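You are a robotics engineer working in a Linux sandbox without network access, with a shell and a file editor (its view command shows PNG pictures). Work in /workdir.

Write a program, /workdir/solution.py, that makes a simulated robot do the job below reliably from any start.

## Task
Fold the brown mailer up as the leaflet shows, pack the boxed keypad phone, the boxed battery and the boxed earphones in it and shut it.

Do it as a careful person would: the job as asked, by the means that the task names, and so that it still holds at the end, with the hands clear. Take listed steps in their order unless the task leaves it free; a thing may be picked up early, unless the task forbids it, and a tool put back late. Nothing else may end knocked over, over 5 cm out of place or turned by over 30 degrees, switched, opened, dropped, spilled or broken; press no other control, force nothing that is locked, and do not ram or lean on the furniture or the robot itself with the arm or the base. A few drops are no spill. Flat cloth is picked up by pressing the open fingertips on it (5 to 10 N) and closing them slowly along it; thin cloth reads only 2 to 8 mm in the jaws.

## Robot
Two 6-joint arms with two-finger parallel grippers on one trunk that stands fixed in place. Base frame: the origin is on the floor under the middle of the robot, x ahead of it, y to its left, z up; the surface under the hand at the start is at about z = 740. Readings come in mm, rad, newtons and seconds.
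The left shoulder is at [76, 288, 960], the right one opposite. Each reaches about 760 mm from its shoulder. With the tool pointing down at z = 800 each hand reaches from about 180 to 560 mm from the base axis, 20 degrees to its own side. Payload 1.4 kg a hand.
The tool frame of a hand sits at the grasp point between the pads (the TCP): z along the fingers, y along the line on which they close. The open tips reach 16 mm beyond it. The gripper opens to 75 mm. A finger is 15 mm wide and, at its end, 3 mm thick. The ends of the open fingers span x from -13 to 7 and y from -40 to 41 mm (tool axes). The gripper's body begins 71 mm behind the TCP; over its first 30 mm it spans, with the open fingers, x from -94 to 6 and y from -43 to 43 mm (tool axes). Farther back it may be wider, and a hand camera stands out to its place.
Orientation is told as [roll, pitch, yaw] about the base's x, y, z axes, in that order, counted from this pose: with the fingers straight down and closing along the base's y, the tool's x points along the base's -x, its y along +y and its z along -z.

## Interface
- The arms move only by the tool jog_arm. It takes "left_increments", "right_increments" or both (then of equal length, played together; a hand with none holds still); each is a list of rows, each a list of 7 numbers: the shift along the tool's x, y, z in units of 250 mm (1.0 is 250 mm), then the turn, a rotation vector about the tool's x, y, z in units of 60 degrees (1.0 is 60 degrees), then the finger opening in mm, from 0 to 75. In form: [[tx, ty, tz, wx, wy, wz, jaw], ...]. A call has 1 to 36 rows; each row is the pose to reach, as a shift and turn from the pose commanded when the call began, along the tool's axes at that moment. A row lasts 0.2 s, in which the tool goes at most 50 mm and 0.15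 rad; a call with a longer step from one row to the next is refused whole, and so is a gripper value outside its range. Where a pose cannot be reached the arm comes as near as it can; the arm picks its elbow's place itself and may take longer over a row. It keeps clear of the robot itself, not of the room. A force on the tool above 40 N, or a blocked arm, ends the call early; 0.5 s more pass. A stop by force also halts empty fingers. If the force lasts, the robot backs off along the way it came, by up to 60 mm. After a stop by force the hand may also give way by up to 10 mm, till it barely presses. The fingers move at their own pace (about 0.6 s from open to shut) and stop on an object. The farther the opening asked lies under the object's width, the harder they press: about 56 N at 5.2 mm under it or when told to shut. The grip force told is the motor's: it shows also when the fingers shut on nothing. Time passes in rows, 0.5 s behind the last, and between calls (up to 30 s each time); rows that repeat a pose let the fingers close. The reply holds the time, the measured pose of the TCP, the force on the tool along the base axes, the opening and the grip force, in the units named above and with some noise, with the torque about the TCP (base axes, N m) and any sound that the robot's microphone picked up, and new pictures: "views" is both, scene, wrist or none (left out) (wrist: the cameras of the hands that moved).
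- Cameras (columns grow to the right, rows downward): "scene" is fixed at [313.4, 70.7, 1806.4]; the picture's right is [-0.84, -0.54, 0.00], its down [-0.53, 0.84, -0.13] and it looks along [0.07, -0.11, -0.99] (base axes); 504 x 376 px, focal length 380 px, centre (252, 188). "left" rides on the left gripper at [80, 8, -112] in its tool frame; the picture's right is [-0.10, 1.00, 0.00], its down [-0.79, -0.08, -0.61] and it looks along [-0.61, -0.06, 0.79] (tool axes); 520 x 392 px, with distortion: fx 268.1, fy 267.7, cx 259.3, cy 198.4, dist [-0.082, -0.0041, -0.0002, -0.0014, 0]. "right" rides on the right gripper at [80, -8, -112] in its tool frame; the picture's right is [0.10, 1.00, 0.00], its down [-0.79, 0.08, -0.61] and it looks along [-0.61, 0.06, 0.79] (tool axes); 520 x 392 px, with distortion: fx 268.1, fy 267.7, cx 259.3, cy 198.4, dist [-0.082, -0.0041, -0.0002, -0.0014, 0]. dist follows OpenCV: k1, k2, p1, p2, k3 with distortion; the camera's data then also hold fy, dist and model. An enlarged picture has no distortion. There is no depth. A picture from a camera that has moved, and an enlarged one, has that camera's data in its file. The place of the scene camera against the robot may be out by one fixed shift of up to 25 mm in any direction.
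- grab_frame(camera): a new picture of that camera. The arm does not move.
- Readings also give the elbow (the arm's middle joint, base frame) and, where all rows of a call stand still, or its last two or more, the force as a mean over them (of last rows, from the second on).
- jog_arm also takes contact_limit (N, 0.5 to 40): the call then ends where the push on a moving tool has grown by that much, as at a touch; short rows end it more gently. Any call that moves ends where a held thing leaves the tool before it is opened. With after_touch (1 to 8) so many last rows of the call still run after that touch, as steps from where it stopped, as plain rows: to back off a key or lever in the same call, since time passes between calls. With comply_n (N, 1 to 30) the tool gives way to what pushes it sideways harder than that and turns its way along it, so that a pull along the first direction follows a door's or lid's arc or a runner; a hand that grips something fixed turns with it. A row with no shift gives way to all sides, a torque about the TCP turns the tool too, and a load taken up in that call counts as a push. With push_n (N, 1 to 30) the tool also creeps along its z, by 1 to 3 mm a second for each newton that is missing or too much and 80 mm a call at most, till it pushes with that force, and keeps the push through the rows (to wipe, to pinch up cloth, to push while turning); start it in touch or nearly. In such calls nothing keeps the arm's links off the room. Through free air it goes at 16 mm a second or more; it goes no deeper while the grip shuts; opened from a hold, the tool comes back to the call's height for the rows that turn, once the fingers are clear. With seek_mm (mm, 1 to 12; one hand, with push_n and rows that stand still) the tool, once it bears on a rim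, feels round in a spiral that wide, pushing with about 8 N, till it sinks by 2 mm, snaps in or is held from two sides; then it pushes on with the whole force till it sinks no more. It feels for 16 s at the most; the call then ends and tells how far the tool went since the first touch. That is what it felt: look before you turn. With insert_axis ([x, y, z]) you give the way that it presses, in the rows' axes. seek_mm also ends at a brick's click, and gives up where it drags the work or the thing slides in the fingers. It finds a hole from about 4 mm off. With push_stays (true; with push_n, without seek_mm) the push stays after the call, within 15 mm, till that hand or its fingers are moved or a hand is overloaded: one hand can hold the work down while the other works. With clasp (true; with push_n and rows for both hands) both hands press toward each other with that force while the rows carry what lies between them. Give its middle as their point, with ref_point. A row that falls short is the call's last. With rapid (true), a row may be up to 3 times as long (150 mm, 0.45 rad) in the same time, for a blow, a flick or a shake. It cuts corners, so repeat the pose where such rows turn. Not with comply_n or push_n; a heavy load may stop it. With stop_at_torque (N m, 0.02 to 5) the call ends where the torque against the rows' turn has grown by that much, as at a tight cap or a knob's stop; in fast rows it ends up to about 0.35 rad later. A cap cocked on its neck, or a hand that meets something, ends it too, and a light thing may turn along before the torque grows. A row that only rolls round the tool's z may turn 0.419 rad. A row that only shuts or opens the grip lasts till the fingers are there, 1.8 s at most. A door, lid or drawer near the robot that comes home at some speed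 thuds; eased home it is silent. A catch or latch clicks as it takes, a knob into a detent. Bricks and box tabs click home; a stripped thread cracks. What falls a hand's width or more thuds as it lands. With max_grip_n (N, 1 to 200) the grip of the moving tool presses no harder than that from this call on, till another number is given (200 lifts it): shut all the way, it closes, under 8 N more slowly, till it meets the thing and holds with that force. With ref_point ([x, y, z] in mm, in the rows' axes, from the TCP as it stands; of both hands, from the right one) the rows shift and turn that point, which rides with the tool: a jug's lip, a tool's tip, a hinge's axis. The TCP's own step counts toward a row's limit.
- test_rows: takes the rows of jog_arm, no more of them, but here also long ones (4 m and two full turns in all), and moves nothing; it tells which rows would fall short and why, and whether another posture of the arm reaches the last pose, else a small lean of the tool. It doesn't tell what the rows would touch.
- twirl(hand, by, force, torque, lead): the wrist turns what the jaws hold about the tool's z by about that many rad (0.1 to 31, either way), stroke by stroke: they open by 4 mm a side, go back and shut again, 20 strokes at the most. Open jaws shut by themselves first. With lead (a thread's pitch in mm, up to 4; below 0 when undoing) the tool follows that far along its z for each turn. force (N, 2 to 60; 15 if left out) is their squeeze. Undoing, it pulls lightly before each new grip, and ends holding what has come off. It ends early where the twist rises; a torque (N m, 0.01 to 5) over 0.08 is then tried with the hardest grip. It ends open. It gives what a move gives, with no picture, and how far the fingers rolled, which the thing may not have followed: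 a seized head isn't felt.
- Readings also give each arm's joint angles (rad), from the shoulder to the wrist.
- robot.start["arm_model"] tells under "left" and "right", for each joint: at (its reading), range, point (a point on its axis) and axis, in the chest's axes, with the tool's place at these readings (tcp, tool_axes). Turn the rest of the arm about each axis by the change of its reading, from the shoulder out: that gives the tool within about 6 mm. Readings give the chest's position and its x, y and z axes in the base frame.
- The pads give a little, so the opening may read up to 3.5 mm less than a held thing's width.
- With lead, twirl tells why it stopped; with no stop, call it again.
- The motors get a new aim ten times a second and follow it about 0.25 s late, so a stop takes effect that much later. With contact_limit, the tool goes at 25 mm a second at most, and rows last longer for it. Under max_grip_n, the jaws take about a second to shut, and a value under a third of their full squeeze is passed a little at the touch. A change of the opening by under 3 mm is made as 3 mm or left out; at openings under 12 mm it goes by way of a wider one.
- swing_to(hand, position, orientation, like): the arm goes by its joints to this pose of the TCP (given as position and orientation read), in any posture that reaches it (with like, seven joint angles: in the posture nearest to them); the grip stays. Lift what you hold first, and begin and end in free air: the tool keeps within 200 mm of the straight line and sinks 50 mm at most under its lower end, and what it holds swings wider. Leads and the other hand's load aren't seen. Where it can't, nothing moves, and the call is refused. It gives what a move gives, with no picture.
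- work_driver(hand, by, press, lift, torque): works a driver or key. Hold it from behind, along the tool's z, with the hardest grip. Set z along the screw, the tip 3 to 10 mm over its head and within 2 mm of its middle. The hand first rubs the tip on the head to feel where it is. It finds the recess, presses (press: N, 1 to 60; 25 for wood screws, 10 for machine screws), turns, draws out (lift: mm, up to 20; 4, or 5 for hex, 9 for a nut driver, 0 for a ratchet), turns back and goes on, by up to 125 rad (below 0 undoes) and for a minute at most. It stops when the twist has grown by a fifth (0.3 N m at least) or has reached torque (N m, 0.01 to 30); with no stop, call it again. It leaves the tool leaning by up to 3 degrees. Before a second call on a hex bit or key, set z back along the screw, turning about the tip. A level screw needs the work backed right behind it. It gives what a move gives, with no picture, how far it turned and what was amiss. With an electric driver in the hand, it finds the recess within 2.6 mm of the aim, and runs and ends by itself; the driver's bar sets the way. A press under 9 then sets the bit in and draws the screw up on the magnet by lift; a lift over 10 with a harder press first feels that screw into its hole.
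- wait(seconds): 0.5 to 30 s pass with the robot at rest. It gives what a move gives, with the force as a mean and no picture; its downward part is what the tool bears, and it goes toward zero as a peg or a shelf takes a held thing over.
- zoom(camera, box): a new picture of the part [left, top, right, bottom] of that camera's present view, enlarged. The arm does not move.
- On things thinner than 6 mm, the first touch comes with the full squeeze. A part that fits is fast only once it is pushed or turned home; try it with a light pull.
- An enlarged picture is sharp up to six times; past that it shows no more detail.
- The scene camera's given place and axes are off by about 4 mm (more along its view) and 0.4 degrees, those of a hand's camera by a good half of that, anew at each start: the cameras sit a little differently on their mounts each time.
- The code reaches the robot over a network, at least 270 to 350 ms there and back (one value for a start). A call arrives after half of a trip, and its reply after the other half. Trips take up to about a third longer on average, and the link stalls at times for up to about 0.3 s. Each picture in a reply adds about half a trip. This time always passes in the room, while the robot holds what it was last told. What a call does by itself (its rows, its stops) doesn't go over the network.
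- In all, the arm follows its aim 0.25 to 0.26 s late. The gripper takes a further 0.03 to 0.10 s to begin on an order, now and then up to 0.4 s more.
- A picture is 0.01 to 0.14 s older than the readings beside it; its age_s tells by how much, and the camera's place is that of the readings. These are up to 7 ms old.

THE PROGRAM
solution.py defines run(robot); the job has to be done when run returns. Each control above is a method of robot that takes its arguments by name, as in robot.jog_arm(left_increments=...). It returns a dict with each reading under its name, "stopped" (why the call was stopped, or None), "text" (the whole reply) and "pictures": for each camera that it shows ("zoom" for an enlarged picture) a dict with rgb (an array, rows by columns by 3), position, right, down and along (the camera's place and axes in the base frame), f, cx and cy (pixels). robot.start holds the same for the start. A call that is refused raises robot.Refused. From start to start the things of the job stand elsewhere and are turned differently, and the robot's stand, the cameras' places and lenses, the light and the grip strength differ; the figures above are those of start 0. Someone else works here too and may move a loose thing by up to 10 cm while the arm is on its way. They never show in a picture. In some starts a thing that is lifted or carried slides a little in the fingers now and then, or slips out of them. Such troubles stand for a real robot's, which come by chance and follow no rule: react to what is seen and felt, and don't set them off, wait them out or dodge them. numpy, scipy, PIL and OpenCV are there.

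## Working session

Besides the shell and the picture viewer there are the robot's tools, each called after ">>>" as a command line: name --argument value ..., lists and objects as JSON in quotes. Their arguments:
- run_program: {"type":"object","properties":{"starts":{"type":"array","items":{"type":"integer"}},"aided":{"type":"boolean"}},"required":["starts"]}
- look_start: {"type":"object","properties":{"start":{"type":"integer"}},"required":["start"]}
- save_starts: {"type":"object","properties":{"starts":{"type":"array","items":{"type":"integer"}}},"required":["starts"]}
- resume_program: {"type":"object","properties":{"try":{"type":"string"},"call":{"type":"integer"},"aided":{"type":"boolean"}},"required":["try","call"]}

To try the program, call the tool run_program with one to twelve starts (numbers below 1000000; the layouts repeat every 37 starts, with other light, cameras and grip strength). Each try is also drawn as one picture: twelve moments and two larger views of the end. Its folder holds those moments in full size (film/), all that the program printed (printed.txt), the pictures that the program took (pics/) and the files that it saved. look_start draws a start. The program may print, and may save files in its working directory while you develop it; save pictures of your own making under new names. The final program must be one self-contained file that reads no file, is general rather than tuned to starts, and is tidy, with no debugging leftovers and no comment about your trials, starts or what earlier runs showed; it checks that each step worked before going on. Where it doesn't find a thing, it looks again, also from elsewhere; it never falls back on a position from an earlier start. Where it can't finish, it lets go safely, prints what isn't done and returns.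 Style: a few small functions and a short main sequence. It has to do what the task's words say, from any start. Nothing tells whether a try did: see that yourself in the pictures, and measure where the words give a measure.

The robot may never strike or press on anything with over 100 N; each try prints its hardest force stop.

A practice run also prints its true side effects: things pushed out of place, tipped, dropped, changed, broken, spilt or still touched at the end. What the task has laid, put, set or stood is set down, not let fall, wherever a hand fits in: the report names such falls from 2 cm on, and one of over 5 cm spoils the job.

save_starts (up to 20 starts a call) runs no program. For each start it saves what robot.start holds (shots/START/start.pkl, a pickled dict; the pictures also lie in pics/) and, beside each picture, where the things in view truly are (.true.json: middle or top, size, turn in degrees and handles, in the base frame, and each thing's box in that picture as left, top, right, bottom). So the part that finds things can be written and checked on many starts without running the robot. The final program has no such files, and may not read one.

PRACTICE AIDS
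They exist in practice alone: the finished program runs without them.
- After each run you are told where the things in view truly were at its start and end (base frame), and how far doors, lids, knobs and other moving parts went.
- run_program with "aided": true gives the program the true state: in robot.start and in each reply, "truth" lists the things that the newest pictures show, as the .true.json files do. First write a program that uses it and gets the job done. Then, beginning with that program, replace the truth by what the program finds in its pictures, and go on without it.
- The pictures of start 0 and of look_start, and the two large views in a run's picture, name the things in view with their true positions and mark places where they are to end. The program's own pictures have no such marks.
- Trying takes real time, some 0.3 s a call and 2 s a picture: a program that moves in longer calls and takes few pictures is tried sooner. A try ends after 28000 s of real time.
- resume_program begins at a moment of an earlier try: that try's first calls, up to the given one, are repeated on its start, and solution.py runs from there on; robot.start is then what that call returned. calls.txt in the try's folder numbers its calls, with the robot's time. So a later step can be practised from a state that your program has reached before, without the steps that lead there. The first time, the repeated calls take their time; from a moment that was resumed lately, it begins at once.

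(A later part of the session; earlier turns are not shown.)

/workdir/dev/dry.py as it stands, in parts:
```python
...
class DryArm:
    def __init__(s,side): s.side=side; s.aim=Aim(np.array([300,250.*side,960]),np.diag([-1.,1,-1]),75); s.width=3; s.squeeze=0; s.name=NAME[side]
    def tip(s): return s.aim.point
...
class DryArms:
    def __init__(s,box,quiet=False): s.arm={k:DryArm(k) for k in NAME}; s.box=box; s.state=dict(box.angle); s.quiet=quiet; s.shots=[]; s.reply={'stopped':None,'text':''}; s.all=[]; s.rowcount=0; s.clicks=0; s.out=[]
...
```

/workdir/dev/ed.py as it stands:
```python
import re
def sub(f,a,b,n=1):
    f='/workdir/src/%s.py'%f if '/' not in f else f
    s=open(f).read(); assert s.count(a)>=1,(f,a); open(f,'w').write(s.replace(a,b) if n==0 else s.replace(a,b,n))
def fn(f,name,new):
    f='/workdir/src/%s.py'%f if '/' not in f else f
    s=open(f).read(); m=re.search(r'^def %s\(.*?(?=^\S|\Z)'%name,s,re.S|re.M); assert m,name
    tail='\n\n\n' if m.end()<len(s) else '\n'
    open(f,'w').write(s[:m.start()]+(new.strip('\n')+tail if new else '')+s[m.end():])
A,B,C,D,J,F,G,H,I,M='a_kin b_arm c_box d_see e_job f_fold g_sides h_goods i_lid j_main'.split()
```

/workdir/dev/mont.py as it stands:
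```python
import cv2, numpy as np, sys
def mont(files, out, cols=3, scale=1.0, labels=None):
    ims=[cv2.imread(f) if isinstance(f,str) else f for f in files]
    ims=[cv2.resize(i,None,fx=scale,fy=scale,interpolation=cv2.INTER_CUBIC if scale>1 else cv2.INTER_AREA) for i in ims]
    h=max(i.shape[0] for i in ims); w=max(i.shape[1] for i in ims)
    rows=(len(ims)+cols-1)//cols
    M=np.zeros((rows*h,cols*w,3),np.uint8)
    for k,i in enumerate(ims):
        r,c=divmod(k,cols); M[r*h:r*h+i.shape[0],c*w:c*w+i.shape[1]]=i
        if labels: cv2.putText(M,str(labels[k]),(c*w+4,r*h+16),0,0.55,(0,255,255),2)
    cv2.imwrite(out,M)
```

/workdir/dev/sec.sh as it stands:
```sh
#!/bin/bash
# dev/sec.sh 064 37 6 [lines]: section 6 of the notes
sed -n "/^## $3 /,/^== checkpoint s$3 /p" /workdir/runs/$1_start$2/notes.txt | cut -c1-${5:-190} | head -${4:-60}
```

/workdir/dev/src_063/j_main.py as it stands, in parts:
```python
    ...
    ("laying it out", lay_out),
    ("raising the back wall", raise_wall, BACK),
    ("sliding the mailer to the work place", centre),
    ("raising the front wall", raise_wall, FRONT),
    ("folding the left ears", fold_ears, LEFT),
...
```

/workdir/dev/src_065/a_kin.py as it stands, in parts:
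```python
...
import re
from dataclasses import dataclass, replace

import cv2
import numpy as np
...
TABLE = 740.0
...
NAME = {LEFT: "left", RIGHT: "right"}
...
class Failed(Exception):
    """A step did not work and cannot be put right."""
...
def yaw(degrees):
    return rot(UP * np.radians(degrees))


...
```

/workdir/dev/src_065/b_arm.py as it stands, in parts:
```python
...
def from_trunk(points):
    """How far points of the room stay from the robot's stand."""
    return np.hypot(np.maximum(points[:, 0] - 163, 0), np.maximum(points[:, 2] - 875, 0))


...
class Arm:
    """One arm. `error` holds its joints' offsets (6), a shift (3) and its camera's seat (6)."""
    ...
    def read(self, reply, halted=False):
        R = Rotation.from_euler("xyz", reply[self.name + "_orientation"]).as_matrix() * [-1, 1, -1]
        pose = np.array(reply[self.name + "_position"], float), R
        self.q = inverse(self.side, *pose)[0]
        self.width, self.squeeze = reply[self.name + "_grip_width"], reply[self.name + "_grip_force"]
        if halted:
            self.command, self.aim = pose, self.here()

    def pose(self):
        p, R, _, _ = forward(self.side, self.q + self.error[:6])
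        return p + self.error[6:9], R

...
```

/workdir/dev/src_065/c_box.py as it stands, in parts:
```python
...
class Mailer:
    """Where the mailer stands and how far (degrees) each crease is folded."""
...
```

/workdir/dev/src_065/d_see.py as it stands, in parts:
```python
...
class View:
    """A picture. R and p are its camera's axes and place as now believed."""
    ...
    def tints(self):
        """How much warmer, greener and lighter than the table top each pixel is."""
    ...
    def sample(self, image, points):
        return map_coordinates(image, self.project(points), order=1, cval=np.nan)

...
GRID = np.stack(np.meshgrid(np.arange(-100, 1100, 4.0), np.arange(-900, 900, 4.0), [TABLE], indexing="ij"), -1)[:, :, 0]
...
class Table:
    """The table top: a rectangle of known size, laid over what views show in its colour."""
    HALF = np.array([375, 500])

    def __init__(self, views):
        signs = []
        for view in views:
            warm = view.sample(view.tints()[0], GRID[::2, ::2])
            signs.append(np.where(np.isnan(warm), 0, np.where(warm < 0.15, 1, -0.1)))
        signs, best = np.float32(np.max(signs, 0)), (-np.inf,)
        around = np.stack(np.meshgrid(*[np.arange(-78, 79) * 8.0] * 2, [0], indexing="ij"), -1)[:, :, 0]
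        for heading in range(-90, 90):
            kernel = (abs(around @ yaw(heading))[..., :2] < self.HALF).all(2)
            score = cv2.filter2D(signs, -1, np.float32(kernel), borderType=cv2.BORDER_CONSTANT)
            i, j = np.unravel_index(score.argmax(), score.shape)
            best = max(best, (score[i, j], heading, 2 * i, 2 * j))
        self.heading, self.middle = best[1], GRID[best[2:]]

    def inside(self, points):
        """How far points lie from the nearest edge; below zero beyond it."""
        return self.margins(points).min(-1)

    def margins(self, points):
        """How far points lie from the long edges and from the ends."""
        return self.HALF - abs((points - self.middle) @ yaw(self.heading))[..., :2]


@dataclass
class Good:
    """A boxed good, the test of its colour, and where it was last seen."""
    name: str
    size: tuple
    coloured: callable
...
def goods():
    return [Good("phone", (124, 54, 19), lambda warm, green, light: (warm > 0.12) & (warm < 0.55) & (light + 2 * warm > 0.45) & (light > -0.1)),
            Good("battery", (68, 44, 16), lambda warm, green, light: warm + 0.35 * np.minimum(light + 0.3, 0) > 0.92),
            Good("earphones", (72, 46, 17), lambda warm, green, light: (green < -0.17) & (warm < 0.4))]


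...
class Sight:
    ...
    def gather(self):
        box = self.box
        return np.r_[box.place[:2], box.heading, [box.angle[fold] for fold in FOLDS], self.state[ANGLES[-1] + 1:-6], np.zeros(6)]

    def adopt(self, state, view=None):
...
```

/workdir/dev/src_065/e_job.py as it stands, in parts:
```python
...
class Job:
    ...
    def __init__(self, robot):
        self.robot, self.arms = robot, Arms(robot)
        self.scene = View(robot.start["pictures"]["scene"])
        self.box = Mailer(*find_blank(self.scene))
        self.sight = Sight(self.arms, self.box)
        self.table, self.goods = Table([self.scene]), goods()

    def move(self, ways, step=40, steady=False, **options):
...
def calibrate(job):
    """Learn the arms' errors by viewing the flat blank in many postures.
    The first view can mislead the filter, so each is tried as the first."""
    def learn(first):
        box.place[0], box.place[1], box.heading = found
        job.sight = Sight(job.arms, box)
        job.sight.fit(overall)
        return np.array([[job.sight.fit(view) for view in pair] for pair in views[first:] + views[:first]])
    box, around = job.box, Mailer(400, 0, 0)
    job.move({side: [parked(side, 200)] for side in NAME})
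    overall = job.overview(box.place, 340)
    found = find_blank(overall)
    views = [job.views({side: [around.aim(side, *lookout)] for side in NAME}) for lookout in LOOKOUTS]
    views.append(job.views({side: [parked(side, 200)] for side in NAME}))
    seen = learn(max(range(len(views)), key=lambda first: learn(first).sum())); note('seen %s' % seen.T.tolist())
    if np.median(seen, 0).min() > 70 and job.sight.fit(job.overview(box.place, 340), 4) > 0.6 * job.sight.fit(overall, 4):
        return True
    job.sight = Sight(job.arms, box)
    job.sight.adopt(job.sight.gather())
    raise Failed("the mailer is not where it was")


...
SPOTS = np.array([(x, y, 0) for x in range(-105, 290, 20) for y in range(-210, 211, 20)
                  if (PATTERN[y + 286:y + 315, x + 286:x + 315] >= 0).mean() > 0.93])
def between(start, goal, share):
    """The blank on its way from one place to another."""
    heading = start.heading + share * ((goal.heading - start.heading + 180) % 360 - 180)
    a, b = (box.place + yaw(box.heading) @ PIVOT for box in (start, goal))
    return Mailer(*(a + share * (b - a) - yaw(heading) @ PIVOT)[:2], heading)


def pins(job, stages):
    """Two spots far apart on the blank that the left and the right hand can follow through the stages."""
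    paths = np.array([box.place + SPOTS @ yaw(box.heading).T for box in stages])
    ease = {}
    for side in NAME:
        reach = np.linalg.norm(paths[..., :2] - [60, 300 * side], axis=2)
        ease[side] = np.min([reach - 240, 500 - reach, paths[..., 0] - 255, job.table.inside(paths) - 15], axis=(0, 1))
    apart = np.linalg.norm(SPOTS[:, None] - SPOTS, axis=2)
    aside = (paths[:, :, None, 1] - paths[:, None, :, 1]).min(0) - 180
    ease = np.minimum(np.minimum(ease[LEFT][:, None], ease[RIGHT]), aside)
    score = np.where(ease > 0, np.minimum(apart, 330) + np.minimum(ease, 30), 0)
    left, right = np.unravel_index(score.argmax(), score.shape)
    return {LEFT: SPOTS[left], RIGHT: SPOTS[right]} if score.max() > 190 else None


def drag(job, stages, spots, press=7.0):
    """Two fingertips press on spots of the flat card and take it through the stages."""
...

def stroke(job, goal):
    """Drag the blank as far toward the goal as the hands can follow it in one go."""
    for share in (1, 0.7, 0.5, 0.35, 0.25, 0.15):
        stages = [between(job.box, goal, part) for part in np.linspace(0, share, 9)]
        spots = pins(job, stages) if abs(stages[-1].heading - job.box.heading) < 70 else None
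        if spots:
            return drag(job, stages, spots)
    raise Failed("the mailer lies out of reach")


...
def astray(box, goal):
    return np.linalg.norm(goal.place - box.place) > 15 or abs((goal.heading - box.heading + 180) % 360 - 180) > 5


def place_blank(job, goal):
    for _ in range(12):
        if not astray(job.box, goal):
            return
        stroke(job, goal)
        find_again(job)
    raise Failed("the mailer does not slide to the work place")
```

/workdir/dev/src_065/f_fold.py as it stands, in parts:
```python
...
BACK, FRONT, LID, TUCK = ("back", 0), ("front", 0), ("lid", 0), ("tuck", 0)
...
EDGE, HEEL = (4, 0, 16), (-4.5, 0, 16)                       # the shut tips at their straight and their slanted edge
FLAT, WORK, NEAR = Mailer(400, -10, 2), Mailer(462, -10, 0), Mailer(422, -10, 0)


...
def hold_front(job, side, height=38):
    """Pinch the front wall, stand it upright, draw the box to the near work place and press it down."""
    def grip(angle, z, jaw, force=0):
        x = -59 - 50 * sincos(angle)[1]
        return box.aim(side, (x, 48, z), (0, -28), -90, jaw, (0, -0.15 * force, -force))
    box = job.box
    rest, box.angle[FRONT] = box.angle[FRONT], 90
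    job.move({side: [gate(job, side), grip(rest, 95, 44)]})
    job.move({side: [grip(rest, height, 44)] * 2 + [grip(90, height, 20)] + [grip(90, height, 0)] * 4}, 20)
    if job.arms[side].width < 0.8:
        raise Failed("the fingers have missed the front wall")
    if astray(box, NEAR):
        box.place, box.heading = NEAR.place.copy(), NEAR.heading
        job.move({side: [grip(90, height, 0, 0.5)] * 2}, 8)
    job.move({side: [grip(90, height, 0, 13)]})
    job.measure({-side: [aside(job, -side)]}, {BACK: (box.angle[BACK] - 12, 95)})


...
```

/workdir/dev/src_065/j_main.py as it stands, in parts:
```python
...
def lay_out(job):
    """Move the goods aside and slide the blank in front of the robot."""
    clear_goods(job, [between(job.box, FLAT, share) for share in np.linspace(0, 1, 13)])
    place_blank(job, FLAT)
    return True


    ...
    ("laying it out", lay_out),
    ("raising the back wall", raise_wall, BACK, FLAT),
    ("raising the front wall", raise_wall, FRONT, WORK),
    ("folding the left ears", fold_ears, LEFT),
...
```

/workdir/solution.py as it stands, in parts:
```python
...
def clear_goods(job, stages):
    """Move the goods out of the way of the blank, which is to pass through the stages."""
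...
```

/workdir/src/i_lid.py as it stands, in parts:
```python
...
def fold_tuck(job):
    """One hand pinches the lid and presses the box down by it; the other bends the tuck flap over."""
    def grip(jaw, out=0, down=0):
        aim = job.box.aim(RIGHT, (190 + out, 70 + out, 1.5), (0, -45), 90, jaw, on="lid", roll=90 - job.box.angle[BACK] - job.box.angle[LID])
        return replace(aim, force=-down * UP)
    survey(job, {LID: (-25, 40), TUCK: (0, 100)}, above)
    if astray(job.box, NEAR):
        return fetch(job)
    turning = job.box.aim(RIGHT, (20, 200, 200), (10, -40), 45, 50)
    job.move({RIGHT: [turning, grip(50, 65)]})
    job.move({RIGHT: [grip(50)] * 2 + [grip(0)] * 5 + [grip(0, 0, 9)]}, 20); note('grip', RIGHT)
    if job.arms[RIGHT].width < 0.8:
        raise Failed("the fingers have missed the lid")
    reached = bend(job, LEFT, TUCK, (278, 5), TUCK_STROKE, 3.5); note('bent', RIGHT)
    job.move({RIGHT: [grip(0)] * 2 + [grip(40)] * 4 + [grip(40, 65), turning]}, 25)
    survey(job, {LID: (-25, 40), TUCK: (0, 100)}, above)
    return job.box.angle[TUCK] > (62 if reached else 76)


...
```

View /workdir/dev/a.png

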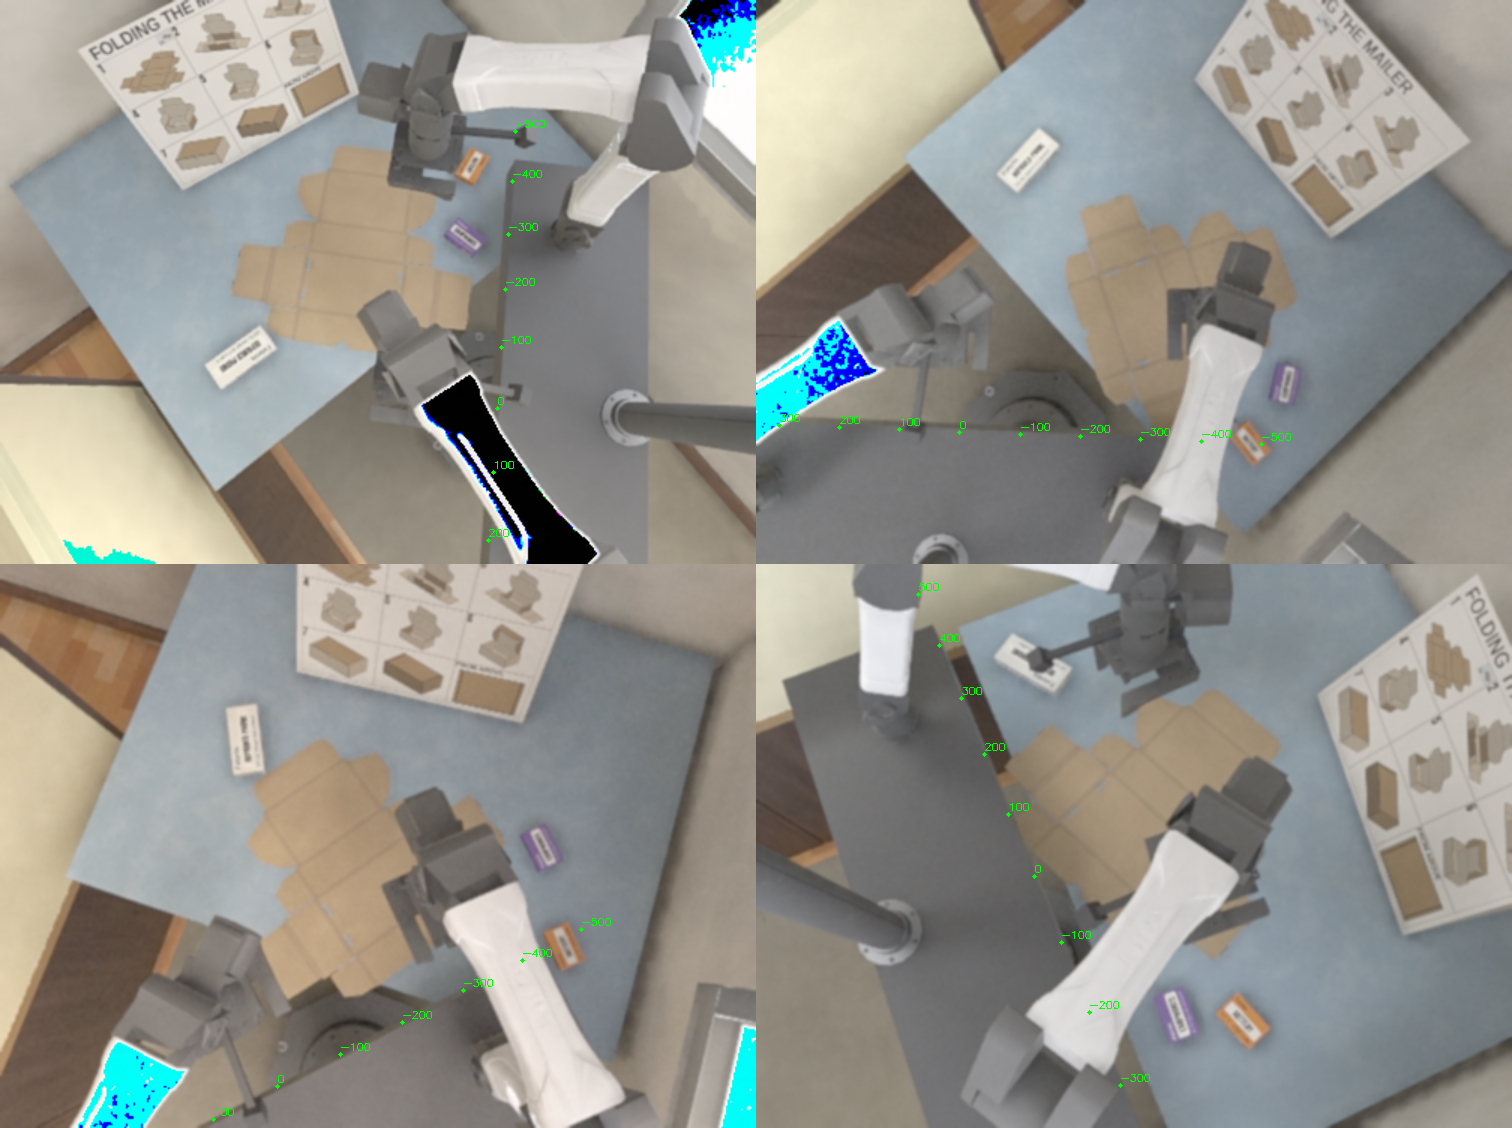

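```bash
cd /workdir; rm -rf dev/src_066; cp -r src dev/src_066; cat > /tmp/e.py <<'E'
from ed import *
sub(B,"    return np.hypot(np.maximum(points[:, 0] - 163, 0), np.maximum(points[:, 2] - 875, 0))",
      "    x, y, z = points.T\n    return np.linalg.norm(np.maximum([x - 163, abs(y) - 440, z - 875], 0), axis=0)")
sub(J,"""        self.table, self.goods = Table([self.scene]), goods()
""","""        self.goods = goods()
        self.find_table()

    def find_table(self):
        \"\"\"Find the table, and on it the places for the flat blank, for raising the front wall, and for the rest of the work.\"\"\"
        self.sight.adopt(self.sight.gather(), self.scene)
        self.table = Table(self.scene)
        self.flat, self.far, self.near = self.table.site(400, 2), self.table.site(462), self.table.site(422)
""")
sub(D,'''    """The table top: a rectangle of known size, laid over what views show in its colour."""''','''    """The table top: a rectangle of known size, laid over what a view shows in its colour."""''')
sub(D,'''    def __init__(self, views):
        signs = []
        for view in views:
            warm = view.sample(view.tints()[0], GRID[::2, ::2])
            signs.append(np.where(np.isnan(warm), 0, np.where(warm < 0.15, 1, -0.1)))
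        signs, best = np.float32(np.max(signs, 0)), (-np.inf,)
''','''    def __init__(self, view):
        warm = view.sample(view.tints()[0], GRID[::2, ::2])
        signs, best = np.float32(np.where(np.isnan(warm), 0, np.where(warm < 0.15, 1, -0.1))), (-np.inf,)
''')
sub(D,'''        return self.HALF - abs((points - self.middle) @ yaw(self.heading))[..., :2]
''','''        return self.HALF - abs((points - self.middle) @ yaw(self.heading))[..., :2]

    def site(self, x, heading=0):
        """A place for the mailer x mm ahead of the robot, moved off the nearer end and onto the table as far as need be."""
        place, inward = np.array([x, np.clip(0.4 * self.middle[1], -10, 20), TABLE]), yaw(self.heading)[:, 0]
        lack, way = max(75 + 20 * abs(inward[1]) - self.margins(place)[0], 0), inward * [1, 2.5, 0]
        return Mailer(*(place + lack * way / (way @ inward))[:2], heading)
''')
sub(J,"box, around = job.box, Mailer(400, 0, 0)","box, around = job.box, job.flat")
sub(J,'''    paths = np.array([box.place + SPOTS @ yaw(box.heading).T for box in stages])
    ease = {}
    for side in NAME:
        reach = np.linalg.norm(paths[..., :2] - [60, 300 * side], axis=2)
        ease[side] = np.min([reach - 240, 500 - reach, paths[..., 0] - 255, job.table.inside(paths) - 15], axis=(0, 1))
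''','''    paths = np.array([box.place + SPOTS @ yaw(box.heading).T for box in stages])
    ease = {}
    for side in NAME:
        reach = np.linalg.norm(paths[..., :2] - [60, 300 * side], axis=2)
        ease[side] = np.min([reach - 240, farthest - reach, paths[..., 0] - 255, job.table.inside(paths) - 15], axis=(0, 1))
''')
sub(J,"def pins(job, stages):","def pins(job, stages, farthest):")
fn(J,'stroke','''def stroke(job, goal):
    """Drag the blank as far toward the goal as the hands can follow it in one go, if possible without stretching."""
    for farthest, share in product((500, 560, 610), (1, 0.7, 0.5, 0.35, 0.25, 0.15)):
        stages = [between(job.box, goal, part) for part in np.linspace(0, share, 9)]
        spots = pins(job, stages, farthest) if abs(stages[-1].heading - job.box.heading) < 70 else None
        if spots:
            return drag(job, stages, spots)
    raise Failed("the mailer lies out of reach")
''')
sub(A,"from dataclasses import dataclass, replace\n","from dataclasses import dataclass, replace\nfrom itertools import product\n")
sub(F,"FLAT, WORK, NEAR = Mailer(400, -10, 2), Mailer(462, -10, 0), Mailer(422, -10, 0)\n","")
sub(F,"""    if astray(box, NEAR):
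        box.place, box.heading = NEAR.place.copy(), NEAR.heading""","""    if astray(box, job.near):
        box.place, box.heading = job.near.place.copy(), job.near.heading""")
sub(I,"astray(job.box, NEAR)","astray(job.box, job.near)",0)
sub(M,'''    clear_goods(job, [between(job.box, FLAT, share) for share in np.linspace(0, 1, 13)])
    place_blank(job, FLAT)''','''    job.find_table()
    clear_goods(job, [between(job.box, job.flat, share) for share in np.linspace(0, 1, 13)])
    place_blank(job, job.flat)''')
sub(M,"raise_wall, BACK, FLAT)","raise_wall, BACK)"); sub(M,"raise_wall, FRONT, WORK)","raise_wall, FRONT)")
E
cd dev; PYTHONPATH=. python /tmp/e.py; cd ..; dev/sec.sh 066 41 1 60 200; dev/sec.sh 066 41 2 30 200 | sed -n 1,20p; dev/sec.sh 066 41 3 12 200;
```

```text
## 1 laying it out
19 hover battery (280 -297 740) 116 True  
20 grip r(293 -230 12) F(-0.0 -0.1 -1.1) w43.0 g58  
23 down r(281 -318 11) F(-0.2 -0.3 -2.0) w43.0 g58  
27 hover earphones (412 -292 740) 91 True  
28 grip r(179 -296 12) F(-0.0 -0.0 -0.6) w43.3 g57  
31 down r(188 -359 12) F(-0.4 -0.3 -2.1) w43.3 g57  
37 found 377 (394.7 64.2) -104.6 M(395 66) h-104 t0 
41 found 377 (388.5 45.0) -69.6 M(389 48) h-69 t0 
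45 found 379 (384.6 17.2) -27.4 M(386 20) h-27 t0 
49 found 387 (378.7 -18.7) -18.5 M(379 -16) h-18 t0 
53 found 382 (384.2 -24.9) -11.4 M(385 -23) h-11 t0 
57 found 381 (388.9 -22.8) -6.7 M(390 -20) h-6 t0 
61 found 380 (390.9 -21.0) -5.5 M(392 -19) h-5 t0 
65 found 381 (390.7 -20.6) -4.6 M(391 -19) h-4 t0 
69 found 380 (390.7 -20.5) -4.5 M(391 -18) h-4 t0 
73 found 379 (391.1 -21.0) -4.1 M(392 -18) h-4 t0 
77 found 380 (391.3 -21.2) -4.0  
81 found 380 (392.0 -20.2) -3.4 M(392 -17) h-3 t0 
81 TROUBLE the mailer does not slide to the work place @lay_out:1518 place_blank:829 l(-143 342 161) F(0.0 0.2 -0.7) r(-102 314 160) F(-0.1 0.2 0.0)  
91 found 378 (392.0 -19.9) -3.4  
102 found 379 (392.2 -19.8) -3.1 M(393 -17) h-3 t0 
106 found 379 (392.1 -19.5) -3.0  
110 found 379 (392.1 -19.7) -3.0  
   real 651
== checkpoint s1 110 t=0
## 2 raising the back wall
111  see 500 (391.9 -18.5) -3.0 /(393 -17) -3 bac=-0.1/None
118  see 190 (392.6 -18.8) -3.2 /(393 -17) -3 beL=10.9/11.4
122 3 l(108 97 5) F(1.5 -5.4 2.9) w75.0 g0  beL=30 bac=1.7 lid=-2.3
138 pried l(85 91 45) F(-4.7 -5.0 5.0) w75.0 g0 M(395 -19) h-5 t0 beL=35.5 bac=63.1 lid=0 feR=1.4
140  see 140 (394.3 -21.4) -4.9 /(395 -19) -5 bac=24.9/25.1 beL=16.3/17.5
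  STOP 142 stopped in row 8 (left hand): the arm was blocked; the commanded pose is now the measured one
142 TROUBLE an arm met something unforeseen @raise_wall:1043 push_back:997 move:669 l(152 198 60) F(0.0 0.0 0.0) r(-22 20 31) F(0.0 -0.0 0.0)  beL=17.5 bac=25
152  see 363 (393.3 -19.2) -4.8 /(395 -19) -5 
152 found 363 (393.3 -19.2) -4.8  
153  see 405 (394.1 -20.1) -4.8 /(395 -19) -5 bac=24.5/None
156  see 408 (399.8 -13.3) 0.4 /(401 -12) 1 bac=22.0/None
163 55 l(141 108 95) F(-1.2 -1.9 0.8) r(-33 23 3) F(2.6 -0.0 -15.8) M(402 -13) h0 t0 wL=11.8 bac=50.6 lid=3.1 tuc=-1.1
166 75 l(103 107 121) F(-1.1 -1.7 1.1) r(-33 23 4) F(3.0 -0.0 -14.4)  wL=10 bac=69.2 lid=5.4
169 95 l(53 108 128) F(-1.6 -1.4 -0.8) r(-33 23 4) F(3.9 -0.3 -11.8)  wL=7.6 bac=91.9
173 122 l(-1 108 111) F(-3.1 -1.3 -2.1) r(-31 23 7) F(3.9 -0.4 -10.1) M(402 -13) h0 t1 wL=12.7 bac=115 lid=10.7 oR=1.4 oL=-6.2 rL=4.4
175  see 134 (401.2 -15.7) -0.8 /(402 -13) 0 bac=53.9/54.4 beL=13.5/15.6 beR=-1.6/-0.2
180 75 l(98 106 120) F(-0.5 -0.7 -0.1) r(9 158 0) F(0.6 -2.0 -13.2) M(402 -13) h0 t2 wL=4.1 beL=15.6 lid=0.8 oL=0
183 95 l(56 109 127) F(-2.1 -0.6 -0.5) r(9 158 0) F(0.6 -2.0 -13.3) M(402 -13) h0 t0 oR=-0.1 lid=2.1
187 122 l(-2 108 110) F(-2.3 -0.7 -1.3) r(9 157 1) F(0.6 -1.8 -13.2) M(397 -12) h2 t1 wL=6.2 oR=1.4 oL=-6.1 lid=5.1 rL=2.7
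## 3 raising the front wall
207  see 479 (391.2 -12.8) 2.6 /(393 -11) 3 fro=0.0/None
210  see 356 (459.3 -9.7) 0.7 /(461 -8) 1 fro=1.5/None
217  see 176 (460.0 -9.8) 1.0 /(460 -8) 1 feL=13.9/14.8
221 3 l(-107 96 10) F(1.1 -5.3 2.2) w75.0 g0 M(460 -8) h1 t0 feL=22.2 bac=81.3 fro=8.8 beR=-12.2 rL=-0.1 lid=0.3
244 pried l(-70 92 45) F(4.6 -8.1 1.9) w75.0 g0 M(465 -8) h0 t1 feL=47.3 fro=63.2 oR=1.2
246  see 191 (463.3 -10.9) -0.8 /(465 -8) 0 fro=32.4/34.0 feL=24.8/25.5
299 peak l(-13 59 18) F(5.8 -4.6 -15.8) r(26 24 5) F(0.4 -2.9 -9.4) M(467 -8) h-1 t0 feL=-73.5 fro=159.7 feR=-73.5 rL=1.1 beL=-8.5
302  see 511 (465.3 -9.1) -1.4 /(467 -8) -1 fro=95.5/None feL=-34.5/-31.5 feR=-39.9/-40.2
   real 1475
== checkpoint s3 302 t=642
```

```bash
cd /workdir; python - <<'E'
import sys,pickle,glob; sys.path.insert(0,'/workdir/dev')
from dry import *
for run,rng in (('066_start41',range(49,70)),):
    L={r['n']:r for r in pickle.load(open('/workdir/runs/%s/log.pkl'%run,'rb'))}; ck=pickle.load(open('/workdir/runs/%s/ck_s1.pkl'%run,'rb'))
    for n in rng:
        r=L[n]
        if 'left_position' not in r: continue
        s=''
        for side in NAME:
            a=Arm(side,r); a.error=ck['arms'][side]['error']; a.read(r,True); s+=' %s'%a.tip()
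        M=[t for t in r.get('truth') or [] if t['name']=='brown mailer']
        print(n,s,M[0]['centre'] if M else '',M[0]['yaw'] if M else '')
    for n in (140,141,142,143):
        r=L[n]; a=Arm(1,r); a.error=ck['arms'][1]['error']; a.read(r,True); p,R=a.pose(); print(n,r['stopped'],a.tip(),R[:,2],R[:,0],'cam',p+R@[80,0,-121],'body',p+R@[-94,0,-72],a.q,r['left_force'],[(t['name'],t['centre']) for t in r['truth'] if 'phone' in t['name']])
E
sed -n '142,143p' runs/066_start41/calls.txt | cut -c1-300; python dev/tr.py 066:41 140 143 l bac beL wL lid
```

```text
50  [308.16  99.45 755.86] [ 345.29 -229.16  755.32] [379.0, -16.0, 742.0] -108.0
51  [293.48  78.74 791.29] [ 440.9  -219.29  790.16] [385.0, -23.0, 742.0] -101.0
52  [270.63 331.5  900.03] [ 271.28 -329.61  898.15] [385.0, -23.0, 742.0] -101.0
54  [299.57  81.59 753.63] [ 380.36 -239.02  754.07] [385.0, -23.0, 742.0] -101.0
55  [292.67  78.49 791.51] [ 440.32 -219.73  791.44] [390.0, -20.0, 742.0] -96.0
56  [270.21 329.19 899.5 ] [ 270.34 -330.33  900.19] [390.0, -20.0, 742.0] -96.0
58  [296.91  79.58 756.63] [ 401.1  -235.4   756.23] [390.0, -20.0, 742.0] -96.0
59  [293.92  78.06 793.32] [ 442.07 -219.99  790.28] [392.0, -19.0, 742.0] -95.0
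60  [271.6  329.43 899.86] [ 272.26 -329.26  898.99] [392.0, -19.0, 742.0] -95.0
62  [297.88  78.11 754.85] [ 406.08 -234.83  753.67] [392.0, -19.0, 742.0] -95.0
63  [292.58  78.45 792.49] [ 440.8  -221.19  791.95] [391.0, -19.0, 742.0] -94.0
64  [268.84 329.01 898.02] [ 271.65 -329.28  900.01] [391.0, -19.0, 742.0] -94.0
66  [293.25  76.97 755.19] [ 410.66 -232.27  755.62] [391.0, -19.0, 742.0] -94.0
67  [292.44  77.99 792.59] [ 441.67 -220.83  790.47] [391.0, -18.0, 742.0] -94.0
68  [268.7  329.21 898.64] [ 271.7  -330.73  899.54] [391.0, -18.0, 742.0] -94.0
140 None [444.87 165.13 872.93] [ 0.21 -0.59 -0.78] [-0.98 -0.1  -0.19] cam [338.94 237.71 965.24] body [519.25 225.99 959.72] [0.05 0.5  1.71 0.68 0.96 0.22] [0.9, -0.1, -0.6] [('boxed keypad phone', [386.0, 368.0, 749.0]), ('boxed earphones', [442.0, -349.0, 748.0])]
141 None [444.87 165.03 873.03] [ 0.21 -0.59 -0.78] [-0.98 -0.1  -0.19] cam [338.94 237.61 965.34] body [519.25 225.89 959.82] [0.05 0.5  1.71 0.68 0.96 0.22] [1.2, 0.1, 0.0] [('boxed keypad phone', [386.0, 368.0, 749.0]), ('boxed earphones', [442.0, -349.0, 748.0])]
142 stopped in row 8 (left hand): the arm was blocked; the commanded pose is now the measured one [563.05 163.   800.27] [ 0.17 -0.91 -0.36] [-0.98 -0.17 -0.04] cam [461.48 274.97 846.71] body [641.31 259.55 836.63] [-0.08  1.28  0.93  0.7   0.39  0.29] [-9.8, -3.2, 1.4] [('boxed keypad phone', [386.0, 368.0, 749.0]), ('boxed earphones', [442.0, -349.0, 748.0])]
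143 None [563.52 164.22 801.39] [ 0.18 -0.91 -0.36] [-0.98 -0.17 -0.05] cam [461.54 275.95 847.51] body [641.44 260.9  838.12] [-0.08  1.28  0.93  0.7   0.39  0.29] [-0.3, -0.5, 0.7] [('boxed keypad phone', [386.0, 368.0, 749.0]), ('boxed earphones', [442.0, -349.0, 748.0])]
142 361.6 s jog_arm
143 363.6 s jog_arm
140 356s  l(43 187 133) w0 bac=25.1 beL=17.5 wL=None lid=-0.0 M(395 -19) -5 
141 359s  l(43 187 133) w0 bac=25.0 beL=17.5 wL=None lid=-0.0 M(395 -19) -5 
142 362s  l(161 191 60) w0 bac=25.0 beL=17.5 wL=0.1 lid=None M(395 -19) -5 
143 364s  l(162 193 61) w0 bac=25.0 beL=17.5 wL=0.1 lid=None M(395 -19) -5 
```

```bash
cd /workdir; python - <<'E'
import sys,pickle,json; sys.path.insert(0,'/workdir/dev')
from dry import *
ims=[]
L={r['n']:r for r in pickle.load(open('runs/066_start41/log.pkl','rb'))}
print({k:v for k,v in L[142].items() if k not in('truth',)}['text'][:900])
for f in ('runs/066_start41/p0152.pkl',):
    r=pickle.load(open(f,'rb')); print(r['pictures'].keys())
for k in (4,6,34):
    v=View(pickle.load(open(f'/workdir/shots/{k}/start.pkl','rb'))['pictures']['scene'])
    G2=np.stack(np.meshgrid(np.arange(1050,100,-1.8),np.arange(600,-500,-2.2),[TABLE],indexing='ij'),-1)[:,:,0]
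    im=np.uint8(np.nan_to_num(np.stack([v.sample(v.rgb[...,c],G2) for c in (2,1,0)],-1)).clip(0,255)).copy()
    px=lambda p:(int((600-p[1])/2.2),int((1050-p[0])/1.8))
    for x in range(200,900,100):
        for y in range(-400,401,100): cv2.circle(im,px((x,y)),1+(y==0 and x==400)*2,(255,255,255),-1)
    cv2.circle(im,px((641,260)),4,(0,0,255),-1); cv2.circle(im,px((563,163)),4,(0,255,0),-1)
    ims.append(im); print(v.p)
cv2.imwrite('dev/a.png',np.hstack(ims))
E
```

```text
time: 361.6
left_position: [565.0, 180.9, 807.0]
left_orientation: [-1.196, 0.035, 0.188]
left_force: [-9.8, -3.2, 1.4]
left_wrist_torque: [-0.06, -0.09, -0.05]
left_grip_width: 0.0
left_grip_force: 44.3
left_joint angles: [-0.079, 1.278, 0.0, 0.93, 0.696, 0.387, 0.291]
left_elbow: [331.9, 321.8, 1036.1]
right_position: [364.6, -29.8, 790.7]
right_orientation: [-0.342, -0.246, 1.573]
right_force: [-1.8, -1.3, 0.8]
right_wrist_torque: [-0.07, -0.01, -0.07]
right_grip_width: 0.0
right_grip_force: 43.5
right_joint angles: [0.834, 0.525, 0.0, 2.011, 0.195, 1.665, -0.716]
right_elbow: [162.1, -187.0, 1188.0]
left joints allow a turn about the tool's z of: [2.443, -1.745]
right joints allow a turn about the tool's z of: [2.793, -1.222]
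the left forearm leant on something, up to 18 N
chest position: [-0.2, -0.1, 960.1]
chest axes: [[1.0, 0.0, 0.0], [0.0, 1.0, 0.0], [0.0, 0.0, 1.0]]
stops so far
dict_keys(['zoom'])
[ 106.7   33.7 1728.3]
[ 241.2  266.9 1769.3]
[ 213.2  114.9 1775.2]
```

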